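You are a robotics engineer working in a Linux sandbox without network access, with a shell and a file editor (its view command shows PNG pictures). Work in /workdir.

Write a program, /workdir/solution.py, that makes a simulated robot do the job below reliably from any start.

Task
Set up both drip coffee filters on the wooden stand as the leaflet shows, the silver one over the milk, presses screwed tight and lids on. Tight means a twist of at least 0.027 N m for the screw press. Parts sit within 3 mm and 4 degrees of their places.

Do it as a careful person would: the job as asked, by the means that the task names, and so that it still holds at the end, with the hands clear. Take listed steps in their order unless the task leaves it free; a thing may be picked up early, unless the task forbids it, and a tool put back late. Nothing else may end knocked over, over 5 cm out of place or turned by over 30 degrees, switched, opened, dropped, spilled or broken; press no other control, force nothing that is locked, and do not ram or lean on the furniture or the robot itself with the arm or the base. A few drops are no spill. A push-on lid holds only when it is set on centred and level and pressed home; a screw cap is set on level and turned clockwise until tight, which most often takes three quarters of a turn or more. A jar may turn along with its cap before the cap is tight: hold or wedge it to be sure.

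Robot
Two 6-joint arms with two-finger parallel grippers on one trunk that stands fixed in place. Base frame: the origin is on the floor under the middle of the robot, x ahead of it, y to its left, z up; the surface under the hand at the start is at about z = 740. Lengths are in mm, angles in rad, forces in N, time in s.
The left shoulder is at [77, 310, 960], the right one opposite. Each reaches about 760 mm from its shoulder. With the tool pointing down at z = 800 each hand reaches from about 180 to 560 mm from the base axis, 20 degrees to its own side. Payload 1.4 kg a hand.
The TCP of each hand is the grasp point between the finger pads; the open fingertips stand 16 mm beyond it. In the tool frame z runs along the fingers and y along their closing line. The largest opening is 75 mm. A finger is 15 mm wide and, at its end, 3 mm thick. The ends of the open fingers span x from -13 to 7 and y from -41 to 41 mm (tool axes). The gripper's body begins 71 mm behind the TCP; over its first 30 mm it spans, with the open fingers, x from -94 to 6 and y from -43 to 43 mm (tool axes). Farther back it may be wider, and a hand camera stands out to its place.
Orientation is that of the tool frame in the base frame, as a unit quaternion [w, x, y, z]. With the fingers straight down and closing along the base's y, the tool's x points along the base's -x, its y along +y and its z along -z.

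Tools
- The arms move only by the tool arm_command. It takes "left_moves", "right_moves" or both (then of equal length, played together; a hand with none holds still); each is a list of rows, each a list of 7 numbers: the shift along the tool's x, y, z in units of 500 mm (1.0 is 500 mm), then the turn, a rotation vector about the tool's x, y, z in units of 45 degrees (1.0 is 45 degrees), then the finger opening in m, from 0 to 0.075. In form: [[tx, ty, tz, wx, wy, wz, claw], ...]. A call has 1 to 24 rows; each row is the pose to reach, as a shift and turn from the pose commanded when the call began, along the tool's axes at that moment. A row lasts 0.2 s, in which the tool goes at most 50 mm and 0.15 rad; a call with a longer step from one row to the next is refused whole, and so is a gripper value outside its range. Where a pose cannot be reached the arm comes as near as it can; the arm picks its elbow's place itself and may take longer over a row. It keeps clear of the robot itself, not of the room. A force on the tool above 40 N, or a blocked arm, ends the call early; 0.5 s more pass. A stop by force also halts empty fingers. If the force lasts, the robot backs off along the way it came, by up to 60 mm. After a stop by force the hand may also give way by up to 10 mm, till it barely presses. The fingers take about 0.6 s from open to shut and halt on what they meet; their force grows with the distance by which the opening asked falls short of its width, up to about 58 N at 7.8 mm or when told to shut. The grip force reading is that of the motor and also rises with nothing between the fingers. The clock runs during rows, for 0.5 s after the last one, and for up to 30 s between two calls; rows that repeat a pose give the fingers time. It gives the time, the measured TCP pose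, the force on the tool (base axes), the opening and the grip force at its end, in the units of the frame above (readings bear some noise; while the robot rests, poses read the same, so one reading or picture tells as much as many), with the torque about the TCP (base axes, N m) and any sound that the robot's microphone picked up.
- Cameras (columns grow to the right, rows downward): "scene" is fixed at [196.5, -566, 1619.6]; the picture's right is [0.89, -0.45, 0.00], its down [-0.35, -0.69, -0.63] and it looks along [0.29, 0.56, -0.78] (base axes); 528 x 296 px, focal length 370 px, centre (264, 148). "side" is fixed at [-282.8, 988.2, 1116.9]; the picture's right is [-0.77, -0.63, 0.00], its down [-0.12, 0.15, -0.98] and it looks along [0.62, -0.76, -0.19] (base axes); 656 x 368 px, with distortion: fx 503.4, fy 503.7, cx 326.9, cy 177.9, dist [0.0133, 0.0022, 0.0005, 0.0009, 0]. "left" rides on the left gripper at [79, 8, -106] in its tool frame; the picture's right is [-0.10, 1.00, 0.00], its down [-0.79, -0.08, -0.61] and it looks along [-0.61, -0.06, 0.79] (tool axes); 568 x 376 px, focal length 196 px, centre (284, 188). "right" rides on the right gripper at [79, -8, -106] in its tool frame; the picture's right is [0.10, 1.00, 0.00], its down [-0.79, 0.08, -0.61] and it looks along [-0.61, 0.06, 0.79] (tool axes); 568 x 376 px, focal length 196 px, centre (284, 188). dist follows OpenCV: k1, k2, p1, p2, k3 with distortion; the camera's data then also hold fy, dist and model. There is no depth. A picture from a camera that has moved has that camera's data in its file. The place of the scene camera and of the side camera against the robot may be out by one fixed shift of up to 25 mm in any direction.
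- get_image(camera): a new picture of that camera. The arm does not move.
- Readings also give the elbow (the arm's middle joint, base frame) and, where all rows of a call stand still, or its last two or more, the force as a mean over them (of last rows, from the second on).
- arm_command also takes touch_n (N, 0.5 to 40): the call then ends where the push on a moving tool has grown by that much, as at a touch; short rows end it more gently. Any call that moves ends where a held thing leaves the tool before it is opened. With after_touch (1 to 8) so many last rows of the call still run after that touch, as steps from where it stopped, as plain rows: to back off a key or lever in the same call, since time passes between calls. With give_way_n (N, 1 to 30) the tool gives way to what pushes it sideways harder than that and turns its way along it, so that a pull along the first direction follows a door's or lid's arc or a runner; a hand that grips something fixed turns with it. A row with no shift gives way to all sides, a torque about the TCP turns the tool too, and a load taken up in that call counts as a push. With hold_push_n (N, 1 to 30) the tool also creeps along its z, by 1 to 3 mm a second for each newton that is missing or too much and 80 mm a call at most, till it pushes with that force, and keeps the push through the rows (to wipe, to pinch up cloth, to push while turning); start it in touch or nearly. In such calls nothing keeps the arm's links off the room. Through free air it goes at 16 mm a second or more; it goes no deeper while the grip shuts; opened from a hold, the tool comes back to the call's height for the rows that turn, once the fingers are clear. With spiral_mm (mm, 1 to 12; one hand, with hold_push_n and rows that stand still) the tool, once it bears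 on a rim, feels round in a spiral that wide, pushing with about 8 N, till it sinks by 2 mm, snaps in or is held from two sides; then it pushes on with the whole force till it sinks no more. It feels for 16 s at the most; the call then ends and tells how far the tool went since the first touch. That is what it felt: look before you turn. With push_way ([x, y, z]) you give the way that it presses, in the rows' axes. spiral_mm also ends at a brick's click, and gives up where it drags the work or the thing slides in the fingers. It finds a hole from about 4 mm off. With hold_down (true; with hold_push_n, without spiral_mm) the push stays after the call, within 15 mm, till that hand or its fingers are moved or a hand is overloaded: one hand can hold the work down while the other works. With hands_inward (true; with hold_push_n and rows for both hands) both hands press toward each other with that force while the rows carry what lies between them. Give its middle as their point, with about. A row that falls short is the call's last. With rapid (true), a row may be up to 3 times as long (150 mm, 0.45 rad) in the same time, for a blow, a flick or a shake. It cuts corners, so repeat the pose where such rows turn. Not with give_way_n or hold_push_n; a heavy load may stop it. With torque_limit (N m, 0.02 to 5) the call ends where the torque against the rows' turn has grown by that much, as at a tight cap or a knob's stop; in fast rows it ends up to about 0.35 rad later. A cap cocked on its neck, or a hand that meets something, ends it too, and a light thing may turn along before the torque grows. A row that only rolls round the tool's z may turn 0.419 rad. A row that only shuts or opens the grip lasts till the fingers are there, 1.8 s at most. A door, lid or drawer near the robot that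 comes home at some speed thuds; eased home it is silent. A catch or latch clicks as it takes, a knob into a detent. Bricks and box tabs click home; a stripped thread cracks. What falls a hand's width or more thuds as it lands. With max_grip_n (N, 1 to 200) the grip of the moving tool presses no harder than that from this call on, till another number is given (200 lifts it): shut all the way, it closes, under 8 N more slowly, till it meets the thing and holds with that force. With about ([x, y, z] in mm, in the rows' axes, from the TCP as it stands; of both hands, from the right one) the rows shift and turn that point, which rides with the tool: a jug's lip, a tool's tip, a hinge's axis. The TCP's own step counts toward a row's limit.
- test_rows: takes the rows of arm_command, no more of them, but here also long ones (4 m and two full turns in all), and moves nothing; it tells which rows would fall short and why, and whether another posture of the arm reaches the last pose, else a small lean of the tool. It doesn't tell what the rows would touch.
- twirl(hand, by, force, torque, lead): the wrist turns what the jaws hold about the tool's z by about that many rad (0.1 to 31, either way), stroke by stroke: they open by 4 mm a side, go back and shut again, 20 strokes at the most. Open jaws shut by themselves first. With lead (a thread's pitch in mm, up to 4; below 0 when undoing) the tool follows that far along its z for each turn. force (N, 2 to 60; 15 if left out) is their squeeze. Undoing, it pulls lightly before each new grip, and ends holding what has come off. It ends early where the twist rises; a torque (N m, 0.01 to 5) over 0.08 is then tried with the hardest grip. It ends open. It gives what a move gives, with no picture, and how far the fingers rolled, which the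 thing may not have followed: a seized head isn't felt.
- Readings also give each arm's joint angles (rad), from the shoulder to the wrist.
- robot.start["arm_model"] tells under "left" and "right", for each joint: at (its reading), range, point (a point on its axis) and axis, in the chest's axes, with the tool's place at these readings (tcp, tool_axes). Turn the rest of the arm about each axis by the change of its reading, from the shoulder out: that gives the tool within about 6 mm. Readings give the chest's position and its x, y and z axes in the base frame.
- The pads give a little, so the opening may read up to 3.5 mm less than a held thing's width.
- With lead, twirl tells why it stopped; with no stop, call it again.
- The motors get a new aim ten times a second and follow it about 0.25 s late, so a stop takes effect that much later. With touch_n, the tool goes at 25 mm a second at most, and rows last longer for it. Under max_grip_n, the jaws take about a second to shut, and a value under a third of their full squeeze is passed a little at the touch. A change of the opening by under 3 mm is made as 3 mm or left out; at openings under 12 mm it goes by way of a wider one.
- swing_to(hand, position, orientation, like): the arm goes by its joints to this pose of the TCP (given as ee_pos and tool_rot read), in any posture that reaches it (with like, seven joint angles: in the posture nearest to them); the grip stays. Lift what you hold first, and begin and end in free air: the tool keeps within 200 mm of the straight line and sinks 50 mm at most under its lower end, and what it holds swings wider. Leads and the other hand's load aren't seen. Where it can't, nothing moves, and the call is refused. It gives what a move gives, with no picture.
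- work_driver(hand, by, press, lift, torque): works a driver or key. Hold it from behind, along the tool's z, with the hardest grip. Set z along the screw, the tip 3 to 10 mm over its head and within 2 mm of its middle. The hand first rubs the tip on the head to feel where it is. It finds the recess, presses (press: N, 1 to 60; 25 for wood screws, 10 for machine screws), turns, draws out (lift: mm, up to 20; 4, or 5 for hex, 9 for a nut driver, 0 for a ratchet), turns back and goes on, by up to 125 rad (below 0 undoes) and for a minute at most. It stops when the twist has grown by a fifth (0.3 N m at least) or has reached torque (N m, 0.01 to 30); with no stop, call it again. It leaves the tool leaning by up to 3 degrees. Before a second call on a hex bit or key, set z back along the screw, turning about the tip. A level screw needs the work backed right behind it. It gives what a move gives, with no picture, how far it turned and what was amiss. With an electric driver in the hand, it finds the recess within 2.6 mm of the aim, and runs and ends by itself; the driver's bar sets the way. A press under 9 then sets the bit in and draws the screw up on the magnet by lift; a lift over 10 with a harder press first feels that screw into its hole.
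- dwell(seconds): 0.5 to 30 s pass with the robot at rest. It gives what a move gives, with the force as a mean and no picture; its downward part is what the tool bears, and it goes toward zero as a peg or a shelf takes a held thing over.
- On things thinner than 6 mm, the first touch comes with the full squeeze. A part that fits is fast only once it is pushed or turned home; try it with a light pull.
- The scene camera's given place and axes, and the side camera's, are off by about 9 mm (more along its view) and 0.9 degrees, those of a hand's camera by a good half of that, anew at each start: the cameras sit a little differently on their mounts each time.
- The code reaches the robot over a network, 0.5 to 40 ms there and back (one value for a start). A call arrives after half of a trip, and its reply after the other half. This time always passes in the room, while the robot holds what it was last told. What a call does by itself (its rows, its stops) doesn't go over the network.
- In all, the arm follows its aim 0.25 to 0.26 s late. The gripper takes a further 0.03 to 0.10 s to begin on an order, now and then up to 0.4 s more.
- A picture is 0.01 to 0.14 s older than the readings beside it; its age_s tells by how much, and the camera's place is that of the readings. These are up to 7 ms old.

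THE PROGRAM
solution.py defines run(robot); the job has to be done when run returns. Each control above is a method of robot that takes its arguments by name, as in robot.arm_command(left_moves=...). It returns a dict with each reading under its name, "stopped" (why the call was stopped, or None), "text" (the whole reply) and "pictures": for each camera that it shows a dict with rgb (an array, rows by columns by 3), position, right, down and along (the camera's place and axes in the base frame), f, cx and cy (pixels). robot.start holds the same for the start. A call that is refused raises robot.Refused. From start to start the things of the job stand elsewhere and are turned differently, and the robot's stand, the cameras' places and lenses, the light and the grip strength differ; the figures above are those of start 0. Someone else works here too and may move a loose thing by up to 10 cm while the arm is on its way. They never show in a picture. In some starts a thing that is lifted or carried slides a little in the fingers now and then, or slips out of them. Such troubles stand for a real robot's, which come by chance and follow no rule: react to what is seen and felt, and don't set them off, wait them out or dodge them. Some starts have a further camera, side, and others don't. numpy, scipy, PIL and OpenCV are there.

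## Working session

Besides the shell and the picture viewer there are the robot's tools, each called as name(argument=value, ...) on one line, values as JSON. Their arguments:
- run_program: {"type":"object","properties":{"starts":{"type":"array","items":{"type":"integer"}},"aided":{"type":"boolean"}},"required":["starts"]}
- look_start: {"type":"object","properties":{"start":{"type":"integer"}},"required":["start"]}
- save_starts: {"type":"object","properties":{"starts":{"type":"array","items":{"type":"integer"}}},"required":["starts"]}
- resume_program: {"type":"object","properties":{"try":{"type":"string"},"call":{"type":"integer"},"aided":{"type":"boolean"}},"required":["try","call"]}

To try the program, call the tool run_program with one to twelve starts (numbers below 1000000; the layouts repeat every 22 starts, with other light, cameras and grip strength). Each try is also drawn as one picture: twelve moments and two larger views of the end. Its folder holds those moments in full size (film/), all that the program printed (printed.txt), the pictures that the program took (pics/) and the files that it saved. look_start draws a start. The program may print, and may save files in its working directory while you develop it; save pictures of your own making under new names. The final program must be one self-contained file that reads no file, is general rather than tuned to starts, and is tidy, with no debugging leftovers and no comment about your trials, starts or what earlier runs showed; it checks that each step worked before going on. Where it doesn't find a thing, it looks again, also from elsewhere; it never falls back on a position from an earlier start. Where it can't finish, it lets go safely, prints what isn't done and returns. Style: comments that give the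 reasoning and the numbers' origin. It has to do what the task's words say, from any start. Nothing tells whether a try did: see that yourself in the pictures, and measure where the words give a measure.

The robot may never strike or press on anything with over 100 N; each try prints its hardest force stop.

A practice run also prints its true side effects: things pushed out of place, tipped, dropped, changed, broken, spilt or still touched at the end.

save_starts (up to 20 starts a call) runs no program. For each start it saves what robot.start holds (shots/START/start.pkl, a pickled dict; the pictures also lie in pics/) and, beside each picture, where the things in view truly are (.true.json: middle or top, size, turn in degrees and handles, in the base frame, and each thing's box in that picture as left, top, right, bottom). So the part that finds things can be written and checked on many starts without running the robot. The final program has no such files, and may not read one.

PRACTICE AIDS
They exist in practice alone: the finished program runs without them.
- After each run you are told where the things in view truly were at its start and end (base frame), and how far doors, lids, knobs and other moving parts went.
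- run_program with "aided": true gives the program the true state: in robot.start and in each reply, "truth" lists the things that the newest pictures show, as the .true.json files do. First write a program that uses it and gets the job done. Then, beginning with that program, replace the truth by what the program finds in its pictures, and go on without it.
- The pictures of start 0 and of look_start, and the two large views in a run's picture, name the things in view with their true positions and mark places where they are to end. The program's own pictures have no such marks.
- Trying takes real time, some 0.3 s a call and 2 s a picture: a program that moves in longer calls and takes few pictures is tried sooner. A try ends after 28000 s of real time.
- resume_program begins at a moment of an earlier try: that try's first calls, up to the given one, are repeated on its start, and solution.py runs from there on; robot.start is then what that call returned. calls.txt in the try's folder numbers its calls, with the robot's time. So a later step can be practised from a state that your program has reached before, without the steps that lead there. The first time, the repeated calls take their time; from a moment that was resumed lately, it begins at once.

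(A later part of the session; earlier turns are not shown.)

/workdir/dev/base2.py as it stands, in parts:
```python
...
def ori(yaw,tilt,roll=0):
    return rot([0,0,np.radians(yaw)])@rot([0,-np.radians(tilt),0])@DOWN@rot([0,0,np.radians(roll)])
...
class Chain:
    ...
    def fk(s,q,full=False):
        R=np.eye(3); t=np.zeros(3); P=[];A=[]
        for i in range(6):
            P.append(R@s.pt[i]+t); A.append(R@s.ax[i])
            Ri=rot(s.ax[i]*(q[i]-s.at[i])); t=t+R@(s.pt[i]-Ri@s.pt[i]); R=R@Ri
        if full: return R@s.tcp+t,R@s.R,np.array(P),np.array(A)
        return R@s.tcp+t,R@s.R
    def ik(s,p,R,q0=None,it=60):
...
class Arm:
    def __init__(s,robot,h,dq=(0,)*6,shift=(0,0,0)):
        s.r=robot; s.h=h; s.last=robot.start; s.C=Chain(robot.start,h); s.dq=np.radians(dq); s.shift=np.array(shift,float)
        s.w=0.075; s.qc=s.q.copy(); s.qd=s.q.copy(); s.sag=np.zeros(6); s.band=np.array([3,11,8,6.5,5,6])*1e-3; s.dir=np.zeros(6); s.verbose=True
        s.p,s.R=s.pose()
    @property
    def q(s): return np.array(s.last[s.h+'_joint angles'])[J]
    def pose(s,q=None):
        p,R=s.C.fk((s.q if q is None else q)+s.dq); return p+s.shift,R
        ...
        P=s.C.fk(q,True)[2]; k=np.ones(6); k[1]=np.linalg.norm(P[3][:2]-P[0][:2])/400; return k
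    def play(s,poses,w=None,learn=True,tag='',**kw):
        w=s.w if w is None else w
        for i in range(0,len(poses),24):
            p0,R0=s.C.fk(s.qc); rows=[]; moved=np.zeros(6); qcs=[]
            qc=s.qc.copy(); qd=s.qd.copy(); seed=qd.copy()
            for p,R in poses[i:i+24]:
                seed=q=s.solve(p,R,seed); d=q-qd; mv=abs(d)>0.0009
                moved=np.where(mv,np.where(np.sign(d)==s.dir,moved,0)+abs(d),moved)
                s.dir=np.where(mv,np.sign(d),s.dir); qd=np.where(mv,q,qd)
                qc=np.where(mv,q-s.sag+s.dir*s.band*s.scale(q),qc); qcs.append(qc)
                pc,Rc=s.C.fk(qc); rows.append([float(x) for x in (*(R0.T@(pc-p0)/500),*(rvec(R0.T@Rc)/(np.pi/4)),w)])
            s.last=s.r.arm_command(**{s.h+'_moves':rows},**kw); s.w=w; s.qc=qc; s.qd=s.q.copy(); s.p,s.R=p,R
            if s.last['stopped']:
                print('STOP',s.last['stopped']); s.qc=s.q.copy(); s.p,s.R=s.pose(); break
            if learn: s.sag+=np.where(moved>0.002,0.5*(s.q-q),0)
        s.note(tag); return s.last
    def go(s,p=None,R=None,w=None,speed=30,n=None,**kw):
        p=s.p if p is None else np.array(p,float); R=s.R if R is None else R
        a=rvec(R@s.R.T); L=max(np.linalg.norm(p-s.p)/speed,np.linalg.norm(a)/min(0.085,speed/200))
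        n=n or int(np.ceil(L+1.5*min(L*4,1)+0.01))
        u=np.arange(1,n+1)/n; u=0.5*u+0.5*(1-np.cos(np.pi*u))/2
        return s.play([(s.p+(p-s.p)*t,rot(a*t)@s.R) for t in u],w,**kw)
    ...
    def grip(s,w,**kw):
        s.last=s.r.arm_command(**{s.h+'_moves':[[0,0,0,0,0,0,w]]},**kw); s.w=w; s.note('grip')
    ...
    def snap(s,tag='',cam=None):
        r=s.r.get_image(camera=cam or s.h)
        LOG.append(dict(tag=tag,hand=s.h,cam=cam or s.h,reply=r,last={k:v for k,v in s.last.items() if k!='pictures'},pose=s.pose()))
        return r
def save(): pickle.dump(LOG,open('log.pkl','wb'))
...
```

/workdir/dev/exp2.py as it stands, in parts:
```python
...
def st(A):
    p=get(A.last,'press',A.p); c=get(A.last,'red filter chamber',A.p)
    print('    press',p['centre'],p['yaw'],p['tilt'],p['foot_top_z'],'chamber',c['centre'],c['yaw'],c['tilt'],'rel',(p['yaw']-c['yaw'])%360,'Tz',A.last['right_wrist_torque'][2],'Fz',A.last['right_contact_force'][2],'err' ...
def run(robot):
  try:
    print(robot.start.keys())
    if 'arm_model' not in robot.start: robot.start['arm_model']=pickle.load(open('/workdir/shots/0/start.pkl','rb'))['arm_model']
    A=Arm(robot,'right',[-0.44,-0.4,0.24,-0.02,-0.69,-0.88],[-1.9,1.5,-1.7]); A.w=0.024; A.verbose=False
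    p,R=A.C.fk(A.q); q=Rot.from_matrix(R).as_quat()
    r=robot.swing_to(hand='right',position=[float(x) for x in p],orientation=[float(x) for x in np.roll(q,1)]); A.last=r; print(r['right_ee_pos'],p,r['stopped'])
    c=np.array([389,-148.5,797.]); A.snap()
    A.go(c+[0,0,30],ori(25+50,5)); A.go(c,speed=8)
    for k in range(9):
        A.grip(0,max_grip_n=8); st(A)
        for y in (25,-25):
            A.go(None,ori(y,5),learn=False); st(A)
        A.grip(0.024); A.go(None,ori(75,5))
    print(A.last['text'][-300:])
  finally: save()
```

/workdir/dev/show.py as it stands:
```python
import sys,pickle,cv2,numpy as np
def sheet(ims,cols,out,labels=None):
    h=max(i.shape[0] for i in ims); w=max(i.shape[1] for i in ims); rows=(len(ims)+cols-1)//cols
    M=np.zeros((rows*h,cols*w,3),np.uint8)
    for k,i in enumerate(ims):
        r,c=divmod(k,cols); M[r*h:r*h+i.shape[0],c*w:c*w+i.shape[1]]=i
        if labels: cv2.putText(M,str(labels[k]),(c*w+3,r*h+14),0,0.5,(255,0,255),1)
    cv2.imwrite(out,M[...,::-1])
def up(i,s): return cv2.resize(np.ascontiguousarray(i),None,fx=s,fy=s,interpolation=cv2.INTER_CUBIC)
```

```bash
cd /workdir; python3 - <<'E'
import sys; sys.path.insert(0,'dev')
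from calib import *
np.set_printoptions(precision=2,suppress=True,linewidth=190)
st=pickle.load(open('shots/0/start.pkl','rb')); C=Chain(st,'right')
rec=pickle.load(open('runs/006_start0/rec.pkl','rb'))
for tags in (('touch0','touch20','touch40','touch-12'),('rnd','ax0','ax1','ax2')):
  X=[];Y=[]
  for tag,p,R,l in rec:
    if tag not in tags: continue
    qm=np.array(l['right_joint angles'])[J]; q,e=C.ik(p,R,qm); pp,RR,P,A=C.fk(qm,True)
    Jm=np.vstack([np.cross(A,pp-P).T/1000,A.T]); tau=Jm.T@np.r_[l['right_contact_force'],l['right_wrist_torque']]
    X.append(qm-q); Y.append(tau)
    if tag=='touch40': print((qm-q)*1000,tau)
  X=np.array(X);Y=np.array(Y)
  print([np.polyfit(X[:,j],Y[:,j],1) for j in range(6)])
E
```

```text
[ 2.88 -7.86 -5.9  13.37 -2.8   2.38] [-0.1  -0.12  0.25  0.12  0.05  0.02]
[  2.88 -10.11  -7.17  19.89  -2.81   2.38] [-0.15 -0.17 -0.03  0.01  0.05 -0.02]
[ 2.88 -9.53 -8.23 18.37 -2.8   2.38] [-0.02  0.03  0.06  0.03  0.02 -0.01]
[ 2.87 -9.04 -9.12 20.77 -2.81  2.37] [ 0.44 -0.22 -0.12 -0.06 -0.22  0.09]
[ 2.87 -8.67 -9.84 19.11 -2.81  2.37] [-0.02 -0.15 -0.01 -0.02  0.01  0.02]
[  2.87  -7.41 -10.36  17.38  -2.81   2.37] [ 0.13 -0.21 -0.3  -0.15 -0.06 -0.01]
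[  2.89 -19.44  -8.66  30.75  -0.79   2.39] [ 0.12 -1.38  0.07 -0.01  0.06  0.01]
[  2.89 -31.35  -6.84  37.83  -0.79   2.39] [ 0.46 -2.49  0.26  0.02 -0.02  0.04]
[  2.89 -43.34  -5.84  45.82  -0.79   2.39] [ 0.57 -3.87  0.3  -0.02 -0.01  0.01]
[  2.89 -56.4   -3.65  54.7   -0.79   2.39] [ 0.52 -4.47  0.61  0.08  0.09 -0.06]
[  2.89 -70.53  -0.3   61.48   1.21   2.39] [ 0.48 -5.24  1.08  0.23  0.22 -0.06]
[  3.89 -80.73   9.24  52.13   1.21   2.39] [ 0.58 -5.9   1.91  0.48  0.25 -0.03]
[array([11.85,  0.09]), array([82.23,  0.61]), array([103.79,   0.5 ]), array([ 9.88, -0.  ]), array([-1.13,  0.03]), array([ 1.75, -0.  ])]
[array([ 8.29, -0.01]), array([-6.9, -0. ]), array([41.62, -0.15]), array([-34.56,  -0.12]), array([-2.95,  0.01]), array([ 2.58, -0.  ])]
```

```bash
cd /workdir
python3 - <<'E'
s=open('/workdir/dev/base2.py').read()
s=s.replace("s.p,s.R=s.pose()\n    @property","s.p,s.R=s.pose(); s.F=np.zeros(3); s.push=np.zeros(6)\n    @property")
s=s.replace("def play(s,poses,w=None,learn=True,tag='',**kw):\n        w=s.w if w is None else w","def play(s,poses,w=None,learn=True,tag='',F=None,**kw):\n        w=s.w if w is None else w; F0=s.F; F=s.F if F is None else np.array(F,float); k=0")
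s=s.replace("qc=s.qc.copy(); qd","qc=s.qc-s.push; qd")
s=s.replace("pc,Rc=s.C.fk(qc); rows","k+=1; s.F=F0+(F-F0)*k/len(poses); pp,_,P,Ax=s.C.fk(q,True); s.push=np.cross(Ax,pp-P)@s.F/1000/np.array([80,80,80,10,10,10])\n                pc,Rc=s.C.fk(qc+s.push); rows")
s=s.replace("s.qc=qc; s.qd","s.qc=qc+s.push; s.qd")
open('/workdir/dev/base2.py','w').write(s)
e=open('/workdir/dev/exp2.py').read()
e=e[:e.index("    c=np.array([389")]+'''    c=np.array([389,-148.5,796.]); A.snap()
    A.go(c+[0,0,30],ori(25+50,15)); A.go(c,speed=8)
    for k in range(12):
        A.grip(0,max_grip_n=20); A.go(F=[0,0,-9],n=3,learn=False); st(A)
        for y in (25,-25):
            A.go(None,ori(y,15),learn=False); st(A)
        A.go(F=[0,0,0],n=3,learn=False)
        A.grip(0.024); A.go(None,ori(75,15),learn=False)
  finally: save()
'''
e=e.replace("'Fz',A.last['right_contact_force'][2]","'F',A.last['right_contact_force']").replace("print(robot.start.keys())","pass").replace("'err',A.pose()[0]-A.p)","'err',A.pose()[0]-A.p,A.last['text'].split('chest axes')[1][55:])")
open('/workdir/dev/exp2.py','w').write(e)
E
cat dev/base2.py dev/exp2.py > solution.py
```

```text
(no output)
```

resume_program(try="runs/008_start0", call=49, aided=true)

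```text
start 0: the program ran to its end; ended at 258 s after 88 calls; force stops 0; side effects: none; picture: runs/010_start0/film.png
truly, at the start (base frame, mm): wooden coffee stand middle [475.0, -27.0, 750.0], turned 171.0 degrees; glass of condensed milk middle [628.0, 272.0, 789.0], turned -165.0 degrees; silver filter saucer middle [542.0, -183.0, 756.0], turned 147.0 degrees; silver filter chamber middle [620.0, 400.0, 774.0], turned 61.0 degrees; silver filter lid middle [460.0, 390.0, 760.0], turned -117.0 degrees; empty coffee tumbler middle [649.0, -217.0, 789.0], turned -23.0 degrees; red filter saucer middle [490.0, 215.0, 756.0], turned -79.0 degrees; red filter chamber middle [571.0, -356.0, 774.0], turned 41.0 degrees; red filter lid middle [475.0, -347.0, 760.0], turned -55.0 degrees; screw press middle [666.0, 190.0, 764.0], turned -105.0 degrees; screw press middle [668.0, -314.0, 764.0], turned -29.0 degrees; coffee glass board middle [552.0, 293.0, 744.0], turned -79.0 degrees; blue washing trug middle [585.0, -567.0, 782.0], turned 180.0 degrees; yellow t-shirt middle [594.0, -570.0, 777.0], its own corners (two of the hem, then the upper outer ends) [[590.0, -491.0, 746.0], [598.0, -563.0, 746.0], [496.0, -619.0, 746.0], [671.0, -516.0, 746.0]], the middle of its top edge [571.0, -654.0, 750.0], 21% lying open; drip filter board middle [572.0, -312.0, 744.0], turned -90.0 degrees
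truly, at the end (base frame, mm): wooden coffee stand middle [475.0, -27.0, 750.0], turned 171.0 degrees; glass of condensed milk middle [628.0, 272.0, 789.0], turned -165.0 degrees; silver filter saucer middle [542.0, -183.0, 756.0], turned 147.0 degrees; silver filter chamber middle [620.0, 400.0, 774.0], turned 61.0 degrees; silver filter lid middle [460.0, 390.0, 760.0], turned -117.0 degrees; empty coffee tumbler middle [621.0, -229.0, 789.0], turned -24.0 degrees; red filter saucer middle [490.0, 215.0, 756.0], turned -79.0 degrees; red filter chamber middle [391.0, -151.0, 766.0], turned 66.0 degrees; red filter lid middle [475.0, -347.0, 760.0], turned -55.0 degrees; screw press middle [666.0, 190.0, 764.0], turned -105.0 degrees; screw press middle [391.0, -151.0, 775.0], turned -126.0 degrees; drip filter board middle [572.0, -312.0, 744.0], turned -90.0 degrees; red lacquer tray middle [437.0, 140.0, 510.0], turned -90.0 degrees; coffee glass board middle [552.0, 293.0, 744.0], turned -79.0 degrees
15.0 0 [759.0, 792.0] chamber [391.0, -151.0, 766.0] 66.0 0 rel 309.0 Tz 0.01 F [-0.4, 0.2, 7.3] err [ 1.2 -0.7 -0.7] 1.0]]
    press [391.0, -151.0, 776.0] 15.0 0 [759.0, 792.0] chamber [391.0, -151.0, 766.0] 67.0 0 rel 308.0 Tz -0.07 F [0.6, -0.7, 9.1] err [-0.   0.8 -0.3] 1.0]]
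    press [391.0, -151.0, 776.0] -34.0 0 [759.0, 792.0] chamber [391.0, -151.0, 766.0] 66.0 0 rel 260.0 Tz -0.02 F [1.3, 0.2, 7.8] err [ 0.9 -0.2 -0.2] 1.0]]
    press [391.0, -151.0, 776.0] -84.0 0 [759.0, 792.0] chamber [391.0, -151.0, 766.0] 66.0 0 rel 210.0 Tz 0.03 F [-1.0, -0.7, 8.3] err [ 0.6 -0.3 -0.8] 1.0]]
    press [391.0, -151.0, 776.0] -85.0 0 [759.0, 792.0] chamber [391.0, -151.0, 766.0] 67.0 0 rel 208.0 Tz -0.04 F [0.8, 0.4, 8.4] err [ 0.2  1.3 -0.4] .0001, 1.0]]
    press [391.0, -151.0, 776.0] -135.0 0 [759.0, 792.0] chamber [391.0, -151.0, 766.0] 67.0 0 rel 158.0 Tz 0.03 F [0.2, 0.2, 6.3] err [ 0.8  0.2 -0.5] 1.0]]
    press [391.0, -151.0, 775.0] 174.0 0 [759.0, 792.0] chamber [391.0, -151.0, 766.0] 67.0 0 rel 107.0 Tz -0.02 F [-0.3, 0.2, 9.6] err [ 0.6  0.2 -0.5] 1.0]]
    press [391.0, -151.0, 775.0] 174.0 0 [759.0, 792.0] chamber [391.0, -151.0, 766.0] 67.0 0 rel 107.0 Tz -0.05 F [1.9, 0.0, 7.0] err [ 0.4  0.1 -0.2] 1.0]]
    press [391.0, -151.0, 775.0] 125.0 0 [759.0, 792.0] chamber [391.0, -151.0, 766.0] 67.0 0 rel 58.0 Tz 0.03 F [-0.8, -0.7, 7.6] err [-0.   0.2 -0.8] 1.0]]
    press [391.0, -151.0, 775.0] 76.0 0 [759.0, 792.0] chamber [391.0, -151.0, 766.0] 66.0 0 rel 10.0 Tz 0.02 F [-0.4, -1.4, 8.8] err [-0.4  0.  -1.2] 1.0]]
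    press [391.0, -151.0, 775.0] 75.0 0 [759.0, 792.0] chamber [391.0, -151.0, 766.0] 66.0 0 rel 9.0 Tz -0.01 F [-1.3, -0.7, 8.5] err [-0.4  0.5 -1.3] 1.0]]
    press [391.0, -151.0, 775.0] 25.0 0 [759.0, 792.0] chamber [391.0, -151.0, 766.0] 66.0 0 rel 319.0 Tz 0.0 F [0.6, -0.1, 5.7] err [-0.  -0.2 -0.5] 1.0]]
    press [391.0, -151.0, 775.0] -24.0 0 [759.0, 792.0] chamber [391.0, -151.0, 766.0] 66.0 0 rel 270.0 Tz -0.01 F [0.0, -1.1, 10.1] err [-0.1 -0.7 -1.1] 1.0]]
    press [391.0, -151.0, 775.0] -25.0 0 [759.0, 792.0] chamber [391.0, -151.0, 766.0] 66.0 0 rel 269.0 Tz 0.0 F [0.3, 0.0, 7.0] err [ 0.2  1.3 -0.5] 1.0]]
    press [391.0, -151.0, 775.0] -75.0 0 [758.0, 791.0] chamber [391.0, -151.0, 766.0] 66.0 0 rel 219.0 Tz 0.03 F [0.5, 0.5, 6.1] err [ 0.5  0.7 -0.5] 1.0]]
    press [391.0, -151.0, 775.0] -126.0 0 [758.0, 791.0] chamber [391.0, -151.0, 766.0] 66.0 0 rel 168.0 Tz 0.02 F [-0.4, -1.5, 7.8] err [ 0.8 -0.6 -0.8] 1.0]]
```

```bash
cd /workdir; head -24 runs/010_start0/printed.txt | cut -c1-200
```

```text
[394.7, -150.9, 849.5] [ 394.6 -151.3  849.5] None
    press [389.0, -150.0, 777.0] -6.0 0 [761.0, 794.0] chamber [389.0, -150.0, 766.0] 66.0 0 rel 288.0 Tz 0.0 F [0.0, 1.3, 7.7] err [-1.9 -0.3 -2.3] 1.0]]
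    press [389.0, -150.0, 777.0] -56.0 0 [761.0, 794.0] chamber [389.0, -150.0, 766.0] 66.0 0 rel 238.0 Tz 0.0 F [-0.4, -0.2, 8.7] err [-2.7  0.1 -2.4] 1.0]]
    press [389.0, -150.0, 777.0] -105.0 0 [761.0, 794.0] chamber [389.0, -150.0, 766.0] 66.0 0 rel 189.0 Tz 0.01 F [-1.1, -0.8, 7.2] err [-2.9  0.7 -2.6] 1.0]]
    press [391.0, -151.0, 777.0] -105.0 0 [761.0, 794.0] chamber [391.0, -151.0, 766.0] 66.0 0 rel 189.0 Tz 0.0 F [0.8, -1.3, 9.5] err [-0.5  1.2 -0.5] 1.0]]
    press [391.0, -151.0, 777.0] -155.0 0 [761.0, 794.0] chamber [391.0, -151.0, 766.0] 66.0 0 rel 139.0 Tz 0.03 F [-0.5, 0.1, 6.3] err [-0.   0.6 -0.5] 1.0]]
    press [391.0, -151.0, 777.0] 155.0 0 [761.0, 794.0] chamber [391.0, -151.0, 766.0] 66.0 0 rel 89.0 Tz 0.01 F [-0.9, -1.2, 8.1] err [-0.7 -0.5 -1.3] 1.0]]
    press [391.0, -151.0, 777.0] 155.0 0 [761.0, 794.0] chamber [391.0, -151.0, 766.0] 66.0 0 rel 89.0 Tz 0.01 F [0.3, 0.7, 8.9] err [-0.3  1.5  0.1] 1.0]]
    press [391.0, -151.0, 777.0] 105.0 0 [760.0, 793.0] chamber [391.0, -151.0, 766.0] 66.0 0 rel 39.0 Tz -0.01 F [1.4, 0.2, 6.0] err [ 0.6  0.7 -0.1] 1.0]]
    press [391.0, -151.0, 777.0] 54.0 0 [760.0, 793.0] chamber [391.0, -151.0, 766.0] 66.0 0 rel 348.0 Tz 0.01 F [-0.2, -0.6, 9.6] err [ 0.2  0.  -0.7] 1.0]]
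    press [391.0, -151.0, 777.0] 54.0 0 [760.0, 793.0] chamber [391.0, -151.0, 766.0] 66.0 0 rel 348.0 Tz 0.05 F [0.6, 0.5, 9.2] err [0.1 1.1 0.1] 1.0]]
    press [391.0, -151.0, 777.0] 5.0 0 [760.0, 793.0] chamber [391.0, -151.0, 766.0] 66.0 0 rel 299.0 Tz -0.01 F [0.8, 0.3, 7.7] err [0.6 0.6 0.2] 1.0]]
    press [391.0, -151.0, 777.0] -45.0 0 [760.0, 793.0] chamber [391.0, -151.0, 766.0] 66.0 0 rel 249.0 Tz -0.01 F [0.2, -1.4, 7.8] err [ 0.   0.  -0.2] 1.0]]
    press [391.0, -151.0, 777.0] -45.0 0 [760.0, 793.0] chamber [391.0, -151.0, 766.0] 66.0 0 rel 249.0 Tz 0.0 F [0.8, 1.0, 6.4] err [-0.3  1.4 -0.3] .0001, 1.0]]
    press [391.0, -151.0, 776.0] -95.0 0 [760.0, 793.0] chamber [391.0, -151.0, 766.0] 66.0 0 rel 199.0 Tz 0.04 F [0.6, -0.7, 8.0] err [ 1.1  0.8 -0.1] 1.0]]
    press [391.0, -151.0, 776.0] -145.0 0 [760.0, 793.0] chamber [391.0, -151.0, 766.0] 66.0 0 rel 149.0 Tz 0.05 F [-0.9, -0.7, 9.2] err [ 0.3 -0.6 -0.8] 1.0]]
    press [391.0, -151.0, 776.0] -145.0 0 [760.0, 793.0] chamber [391.0, -151.0, 766.0] 66.0 0 rel 149.0 Tz 0.05 F [1.0, 0.4, 7.5] err [-0.3  0.9 -0.6] 1.0]]
    press [391.0, -151.0, 776.0] 165.0 0 [760.0, 793.0] chamber [391.0, -151.0, 766.0] 66.0 0 rel 99.0 Tz 0.02 F [0.5, -0.2, 7.1] err [ 0.9 -0.1 -0.2] 1.0]]
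    press [391.0, -151.0, 776.0] 114.0 0 [760.0, 793.0] chamber [391.0, -151.0, 766.0] 66.0 0 rel 48.0 Tz 0.08 F [-0.8, -0.6, 8.7] err [ 0.  -0.4 -1.2] 1.0]]
    press [391.0, -151.0, 776.0] 114.0 0 [760.0, 793.0] chamber [391.0, -151.0, 766.0] 66.0 0 rel 48.0 Tz -0.04 F [1.2, -0.5, 9.2] err [-0.   0.8 -0.2] 1.0]]
    press [391.0, -151.0, 776.0] 65.0 0 [760.0, 793.0] chamber [391.0, -151.0, 766.0] 66.0 0 rel 359.0 Tz 0.02 F [-0.2, 0.2, 8.3] err [ 1.8 -0.1 -0.1] 1.0]]
    press [391.0, -151.0, 776.0] 15.0 0 [759.0, 792.0] chamber [391.0, -151.0, 766.0] 66.0 0 rel 309.0 Tz 0.01 F [-0.4, 0.2, 7.3] err [ 1.2 -0.7 -0.7] 1.0]]
    press [391.0, -151.0, 776.0] 15.0 0 [759.0, 792.0] chamber [391.0, -151.0, 766.0] 67.0 0 rel 308.0 Tz -0.07 F [0.6, -0.7, 9.1] err [-0.   0.8 -0.3] 1.0]]
    press [391.0, -151.0, 776.0] -34.0 0 [759.0, 792.0] chamber [391.0, -151.0, 766.0] 66.0 0 rel 260.0 Tz -0.02 F [1.3, 0.2, 7.8] err [ 0.9 -0.2 -0.2] 1.0]]
```

```bash
cd /workdir; tail -2 runs/010_start0/calls.txt; python3 - <<'E'
e=open('/workdir/dev/exp2.py').read()
e=e[:e.index("    p,R=A.C.fk(A.q)")]+'''    A.snap(); A.go(A.p+[0,0,40]); p,R=A.C.fk(A.q); q=Rot.from_matrix(R).as_quat()
    A.last=robot.swing_to(hand='right',position=[float(x) for x in p],orientation=[float(x) for x in np.roll(q,1)]); A.qc=A.C.ik(p,R,A.q)[0]
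    c=np.array([389.5,-149.5,794.]); A.snap()
    A.go(c+[0,0,30],ori(25+50,15)); A.go(c,speed=8)
    for k in range(14):
        A.grip(0,max_grip_n=20); A.go(F=[0,0,-9],n=3,learn=False)
        for y in (25,-25):
            A.go(None,ori(y,15),learn=False); st(A)
        A.go(F=[0,0,0],n=3,learn=False)
        A.grip(0.024); A.go(None,ori(75,15),learn=False)
  finally: save()
'''
e=e.replace("[55:])","[64:])").replace("'    press',p['centre'],","p['centre'][2],").replace("'chamber',c['centre'],","'ch',")
open('/workdir/dev/exp3.py','w').write(e)
E
cat dev/base2.py dev/exp3.py > solution.py
```

```text
136 252.5 s arm_command
137 257.7 s arm_command
```

resume_program(try="runs/010_start0", call=137, aided=true)

```text
start 0: the program ran to its end; ended at 484 s after 104 calls; force stops 0; side effects: none; picture: runs/011_start0/film.png
truly, at the start (base frame, mm): wooden coffee stand middle [475.0, -27.0, 750.0], turned 171.0 degrees; glass of condensed milk middle [628.0, 272.0, 789.0], turned -165.0 degrees; silver filter saucer middle [542.0, -183.0, 756.0], turned 147.0 degrees; silver filter chamber middle [620.0, 400.0, 774.0], turned 61.0 degrees; silver filter lid middle [460.0, 390.0, 760.0], turned -117.0 degrees; empty coffee tumbler middle [649.0, -217.0, 789.0], turned -23.0 degrees; red filter saucer middle [490.0, 215.0, 756.0], turned -79.0 degrees; red filter chamber middle [571.0, -356.0, 774.0], turned 41.0 degrees; red filter lid middle [475.0, -347.0, 760.0], turned -55.0 degrees; screw press middle [666.0, 190.0, 764.0], turned -105.0 degrees; screw press middle [668.0, -314.0, 764.0], turned -29.0 degrees; coffee glass board middle [552.0, 293.0, 744.0], turned -79.0 degrees; blue washing trug middle [585.0, -567.0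, 782.0], turned 180.0 degrees; yellow t-shirt middle [594.0, -570.0, 777.0], its own corners (two of the hem, then the upper outer ends) [[590.0, -491.0, 746.0], [598.0, -563.0, 746.0], [496.0, -619.0, 746.0], [671.0, -516.0, 746.0]], the middle of its top edge [571.0, -654.0, 750.0], 21% lying open; drip filter board middle [572.0, -312.0, 744.0], turned -90.0 degrees
truly, at the end (base frame, mm): wooden coffee stand middle [475.0, -27.0, 750.0], turned 171.0 degrees; glass of condensed milk middle [628.0, 272.0, 789.0], turned -165.0 degrees; silver filter saucer middle [542.0, -183.0, 756.0], turned 147.0 degrees; silver filter chamber middle [620.0, 400.0, 774.0], turned 61.0 degrees; silver filter lid middle [460.0, 390.0, 760.0], turned -117.0 degrees; empty coffee tumbler middle [621.0, -229.0, 789.0], turned -24.0 degrees; red filter saucer middle [490.0, 215.0, 756.0], turned -79.0 degrees; red filter chamber middle [391.0, -151.0, 766.0], turned 38.0 degrees; red filter lid middle [475.0, -347.0, 760.0], turned -55.0 degrees; screw press middle [666.0, 190.0, 764.0], turned -105.0 degrees; screw press middle [391.0, -151.0, 773.0], turned -35.0 degrees; drip filter board middle [572.0, -312.0, 744.0], turned -90.0 degrees; red lacquer tray middle [437.0, 140.0, 510.0], turned -90.0 degrees; coffee glass board middle [552.0, 293.0, 744.0], turned -79.0 degrees
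z 0.06 F [0.0, 0.0, 7.6] err [-0.8  1.3 -0.3] 
774.0 35.0 0 [758.0, 791.0] ch 67.0 0 rel 328.0 Tz 0.02 F [0.3, -0.5, 9.2] err [-0.8  1.  -0.9] 
774.0 -16.0 0 [758.0, 791.0] ch 67.0 0 rel 277.0 Tz 0.02 F [0.8, 0.0, 6.9] err [ 0.5 -0.6 -0.9] 
774.0 -66.0 0 [758.0, 791.0] ch 67.0 0 rel 227.0 Tz 0.03 F [-2.1, -0.8, 6.7] err [ 0.8 -1.3 -1.2] 
774.0 -115.0 0 [758.0, 791.0] ch 67.0 0 rel 178.0 Tz 0.03 F [1.1, 0.1, 6.8] err [ 0.9  0.6 -0.1] 
774.0 -164.0 0 [757.0, 790.0] ch 67.0 0 rel 129.0 Tz 0.0 F [-0.5, -0.9, 10.5] err [ 0.2 -0.7 -0.9] 
774.0 146.0 0 [757.0, 790.0] ch 67.0 0 rel 79.0 Tz 0.04 F [0.3, -0.1, 4.1] err [-1.   1.  -0.9] 
774.0 96.0 0 [757.0, 790.0] ch 67.0 0 rel 29.0 Tz -0.02 F [-0.3, -0.2, 9.3] err [-0.4  1.8 -1.1] 
774.0 45.0 0 [757.0, 790.0] ch 67.0 0 rel 338.0 Tz -0.03 F [1.5, 1.3, 6.4] err [ 0.3  0.8 -0.1] 
773.0 -5.0 0 [757.0, 790.0] ch 67.0 0 rel 288.0 Tz 0.02 F [-1.5, -1.1, 7.8] err [-0.2  0.6 -1.1] 
773.0 -55.0 0 [757.0, 790.0] ch 68.0 0 rel 237.0 Tz 0.0 F [0.6, 0.1, 9.4] err [ 0.5  1.2 -0.7] 
773.0 -104.0 0 [757.0, 790.0] ch 68.0 0 rel 188.0 Tz 0.04 F [0.3, -0.8, 7.7] err [-0.1 -0.  -1.9] 
773.0 -154.0 0 [757.0, 790.0] ch 68.0 0 rel 138.0 Tz 0.03 F [-0.1, 0.6, 6.2] err [-1.   0.9 -1.8] 0]]
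773.0 156.0 0 [757.0, 790.0] ch 68.0 0 rel 88.0 Tz 0.0 F [-0.4, -0.7, 8.2] err [-0.5  0.9 -1.8] 
773.0 105.0 0 [756.0, 789.0] ch 68.0 0 rel 37.0 Tz 0.03 F [0.7, 0.0, 8.2] err [ 0.7  1.3 -0.7] 
773.0 55.0 0 [756.0, 789.0] ch 68.0 0 rel 347.0 Tz 0.03 F [0.2, -1.4, 9.5] err [ 0.7  0.3 -1.1] 
773.0 5.0 0 [756.0, 789.0] ch 69.0 0 rel 296.0 Tz 0.06 F [0.5, -0.9, 7.8] err [-0.6  0.7 -0.8] 
773.0 -37.0 0 [756.0, 789.0] ch 37.0 0 rel 286.0 Tz 0.02 F [-0.9, -1.2, 8.7] err [-0.2  0.5 -1.5] 
773.0 -82.0 0 [756.0, 789.0] ch -8.0 0 rel 286.0 Tz 0.05 F [1.0, 0.1, 5.2] err [ 0.3  1.8 -1.1] 
773.0 -130.0 0 [756.0, 789.0] ch -57.0 0 rel 287.0 Tz 0.06 F [-0.6, -1.3, 9.7] err [ 2.5  0.9 -1.3] 
773.0 -167.0 0 [756.0, 789.0] ch -93.0 0 rel 286.0 Tz 0.07 F [-0.2, -0.7, 4.4] err [-0.9  0.8 -1.9] 
773.0 144.0 0 [756.0, 789.0] ch -142.0 0 rel 286.0 Tz 0.06 F [-0.2, -0.2, 7.3] err [ 0.1  0.5 -2.5] 
773.0 104.0 0 [756.0, 789.0] ch 177.0 0 rel 287.0 Tz 0.0 F [0.5, 0.2, 6.4] err [-0.3  0.6 -1.2] 
773.0 55.0 0 [756.0, 789.0] ch 128.0 0 rel 287.0 Tz 0.06 F [0.3, -0.5, 9.1] err [ 1.6  0.4 -1. ] 
773.0 12.0 0 [756.0, 789.0] ch 85.0 0 rel 287.0 Tz 0.04 F [0.6, 0.2, 5.6] err [-0.1  1.7 -1.1] 
773.0 -36.0 0 [756.0, 789.0] ch 37.0 0 rel 287.0 Tz 0.03 F [-0.5, -0.3, 7.4] err [ 0.4  0.4 -2.2]
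```

```bash
cd /workdir
tail -1 runs/011_start0/calls.txt; python3 - <<'E'
e=open('/workdir/dev/exp3.py').read()
e=e[:e.index("    c=np.array([389")]+'''    c=np.array([389.5,-149.5,791.]); A.snap()
    A.go(c+[0,0,30],ori(-25,15)); A.go(c,speed=8)
    A.grip(0,max_grip_n=30); A.go(F=[0,0,-14],n=3,learn=False); A.go(None,ori(75,15),learn=False); st(A); A.go(F=[0,0,0],n=3,learn=False); A.grip(0.024)
    for N in (2,2,4,6,9,12,16,22,28):
        A.grip(0,max_grip_n=max(15,2*N)); A.go(F=[0,0,-N],n=3,learn=False)
        A.go(None,ori(-5,15),learn=False); print('N',N,end=' '); st(A); T=[]
        for i in range(4):
            r=robot.dwell(seconds=0.6); T.append(r['right_wrist_torque'][2])
        print('      ',T,r['right_contact_force'],A.last['right_grip_width'],A.last['right_gripper_force'])
        A.go(F=[0,0,0],n=3,learn=False)
        A.grip(0.024); A.go(None,ori(75,15),learn=False)
  finally: save()
'''
open('/workdir/dev/exp4.py','w').write(e)
E
cat dev/base2.py dev/exp4.py > solution.py
```

```text
241 484.4 s arm_command
```

resume_program(try="runs/011_start0", call=241, aided=true)

```text
start 0: the program ran to its end; ended at 660 s after 101 calls; force stops 0; side effects: none; picture: runs/012_start0/film.png
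truly, at the start (base frame, mm): wooden coffee stand middle [475.0, -27.0, 750.0], turned 171.0 degrees; glass of condensed milk middle [628.0, 272.0, 789.0], turned -165.0 degrees; silver filter saucer middle [542.0, -183.0, 756.0], turned 147.0 degrees; silver filter chamber middle [620.0, 400.0, 774.0], turned 61.0 degrees; silver filter lid middle [460.0, 390.0, 760.0], turned -117.0 degrees; empty coffee tumbler middle [649.0, -217.0, 789.0], turned -23.0 degrees; red filter saucer middle [490.0, 215.0, 756.0], turned -79.0 degrees; red filter chamber middle [571.0, -356.0, 774.0], turned 41.0 degrees; red filter lid middle [475.0, -347.0, 760.0], turned -55.0 degrees; screw press middle [666.0, 190.0, 764.0], turned -105.0 degrees; screw press middle [668.0, -314.0, 764.0], turned -29.0 degrees; coffee glass board middle [552.0, 293.0, 744.0], turned -79.0 degrees; blue washing trug middle [585.0, -567.0, 782.0], turned 180.0 degrees; yellow t-shirt middle [594.0, -570.0, 777.0], its own corners (two of the hem, then the upper outer ends) [[590.0, -491.0, 746.0], [598.0, -563.0, 746.0], [496.0, -619.0, 746.0], [671.0, -516.0, 746.0]], the middle of its top edge [571.0, -654.0, 750.0], 21% lying open; drip filter board middle [572.0, -312.0, 744.0], turned -90.0 degrees
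truly, at the end (base frame, mm): wooden coffee stand middle [475.0, -27.0, 750.0], turned 171.0 degrees; glass of condensed milk middle [628.0, 272.0, 789.0], turned -165.0 degrees; silver filter saucer middle [542.0, -183.0, 756.0], turned 147.0 degrees; silver filter chamber middle [620.0, 400.0, 774.0], turned 61.0 degrees; silver filter lid middle [460.0, 390.0, 760.0], turned -117.0 degrees; empty coffee tumbler middle [621.0, -229.0, 789.0], turned -24.0 degrees; red filter saucer middle [490.0, 215.0, 756.0], turned -79.0 degrees; red filter chamber middle [394.0, -149.0, 766.0], turned -93.0 degrees; red filter lid middle [475.0, -347.0, 760.0], turned -55.0 degrees; screw press middle [666.0, 190.0, 764.0], turned -105.0 degrees; screw press middle [394.0, -149.0, 773.0], turned -166.0 degrees; drip filter board middle [572.0, -312.0, 744.0], turned -90.0 degrees; red lacquer tray middle [437.0, 140.0, 510.0], turned -90.0 degrees; coffee glass board middle [552.0, 293.0, 744.0], turned -79.0 degrees
773.0 62.0 0 [756.0, 789.0] ch 38.0 0 rel 24.0 Tz -0.02 F [-0.9, -1.3, 12.8] err [-1.1 -2.3 -1.4] 0]]
N 2 773.0 -18.0 0 [756.0, 789.0] ch 17.0 0 rel 325.0 Tz -0.01 F [-0.8, -0.7, 1.1] err [-2.2  0.3 -1.1] 
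       [0.0, -0.01, 0.01, 0.01] [-0.6, -0.7, 2.2] 13.8 9.3
N 2 773.0 -96.0 0 [756.0, 790.0] ch -34.0 0 rel 298.0 Tz 0.0 F [0.2, 0.3, 0.7] err [2.6 2.4 0.4] 
       [-0.01, 0.02, 0.03, 0.04] [-0.8, 0.3, 1.7] 13.8 11.8
N 4 773.0 -170.0 0 [756.0, 789.0] ch -96.0 0 rel 286.0 Tz 0.05 F [-0.9, -0.6, 3.0] err [-0.3  1.1 -0.5] 
       [0.06, 0.01, -0.01, 0.0] [-0.9, -0.9, 3.5] 13.5 14.1
N 6 773.0 119.0 0 [756.0, 789.0] ch -168.0 0 rel 287.0 Tz 0.06 F [-0.2, -0.4, 4.5] err [ 0.6  0.5 -1.1] 
       [0.02, 0.07, 0.04, 0.0] [0.0, -0.1, 5.0] 13.8 16.2
N 9 773.0 47.0 0 [756.0, 789.0] ch 120.0 0 rel 287.0 Tz 0.08 F [-1.5, 0.2, 9.9] err [-0.8  0.4 -1.5] 
       [0.06, 0.06, 0.03, 0.05] [-1.3, -0.7, 8.3] 13.5 16.3
N 12 773.0 -16.0 0 [756.0, 789.0] ch 58.0 0 rel 286.0 Tz 0.06 F [-1.1, 0.8, 12.6] err [-1.2  0.1 -2.2] 0]]
       [0.08, 0.09, 0.08, 0.06] [-0.1, 0.3, 11.7] 13.5 22.5
N 16 773.0 -70.0 0 [756.0, 789.0] ch 3.0 0 rel 287.0 Tz 0.1 F [-0.2, -0.6, 12.6] err [-1.7 -0.  -3.9] 0]]
       [0.06, 0.05, 0.06, 0.08] [0.6, 0.3, 13.6] 13.5 30.0
N 22 773.0 -105.0 0 [756.0, 789.0] ch -32.0 0 rel 287.0 Tz 0.15 F [-0.4, -0.5, 18.3] err [-4.5 -1.  -8.3] 0]]
       [0.12, 0.08, 0.09, 0.02] [0.3, -1.0, 18.6] 13.5 37.9
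N 28 773.0 -164.0 0 [756.0, 789.0] ch -91.0 0 rel 287.0 Tz 0.16 F [1.1, 0.4, 23.3] err [ 1.   2.1 -5.2] 0]]
       [0.13, 0.12, 0.1, 0.11] [0.9, -0.6, 25.2] 13.2 58.5
```

```bash
cd /workdir; ls; ls dev; wc -l dev/*.py
```

```text
dev
pics
runs
shots
solution.py
start0
base0.py
base1.py
base2.py
cal0.pkl
cal13.pkl
cal5.pkl
cal9.pkl
calib.py
exp1.py
exp2.py
exp3.py
exp4.py
fitarm.py
fitarm2.py
kin.py
mont.py
ov.py
show.py
truth.py
   34 dev/base0.py
   62 dev/base1.py
   91 dev/base2.py
   76 dev/calib.py
   23 dev/exp1.py
   22 dev/exp2.py
   22 dev/exp3.py
   25 dev/exp4.py
   29 dev/fitarm.py
   27 dev/fitarm2.py
   35 dev/kin.py
   13 dev/mont.py
   35 dev/ov.py
    9 dev/show.py
    7 dev/truth.py
  510 total
```

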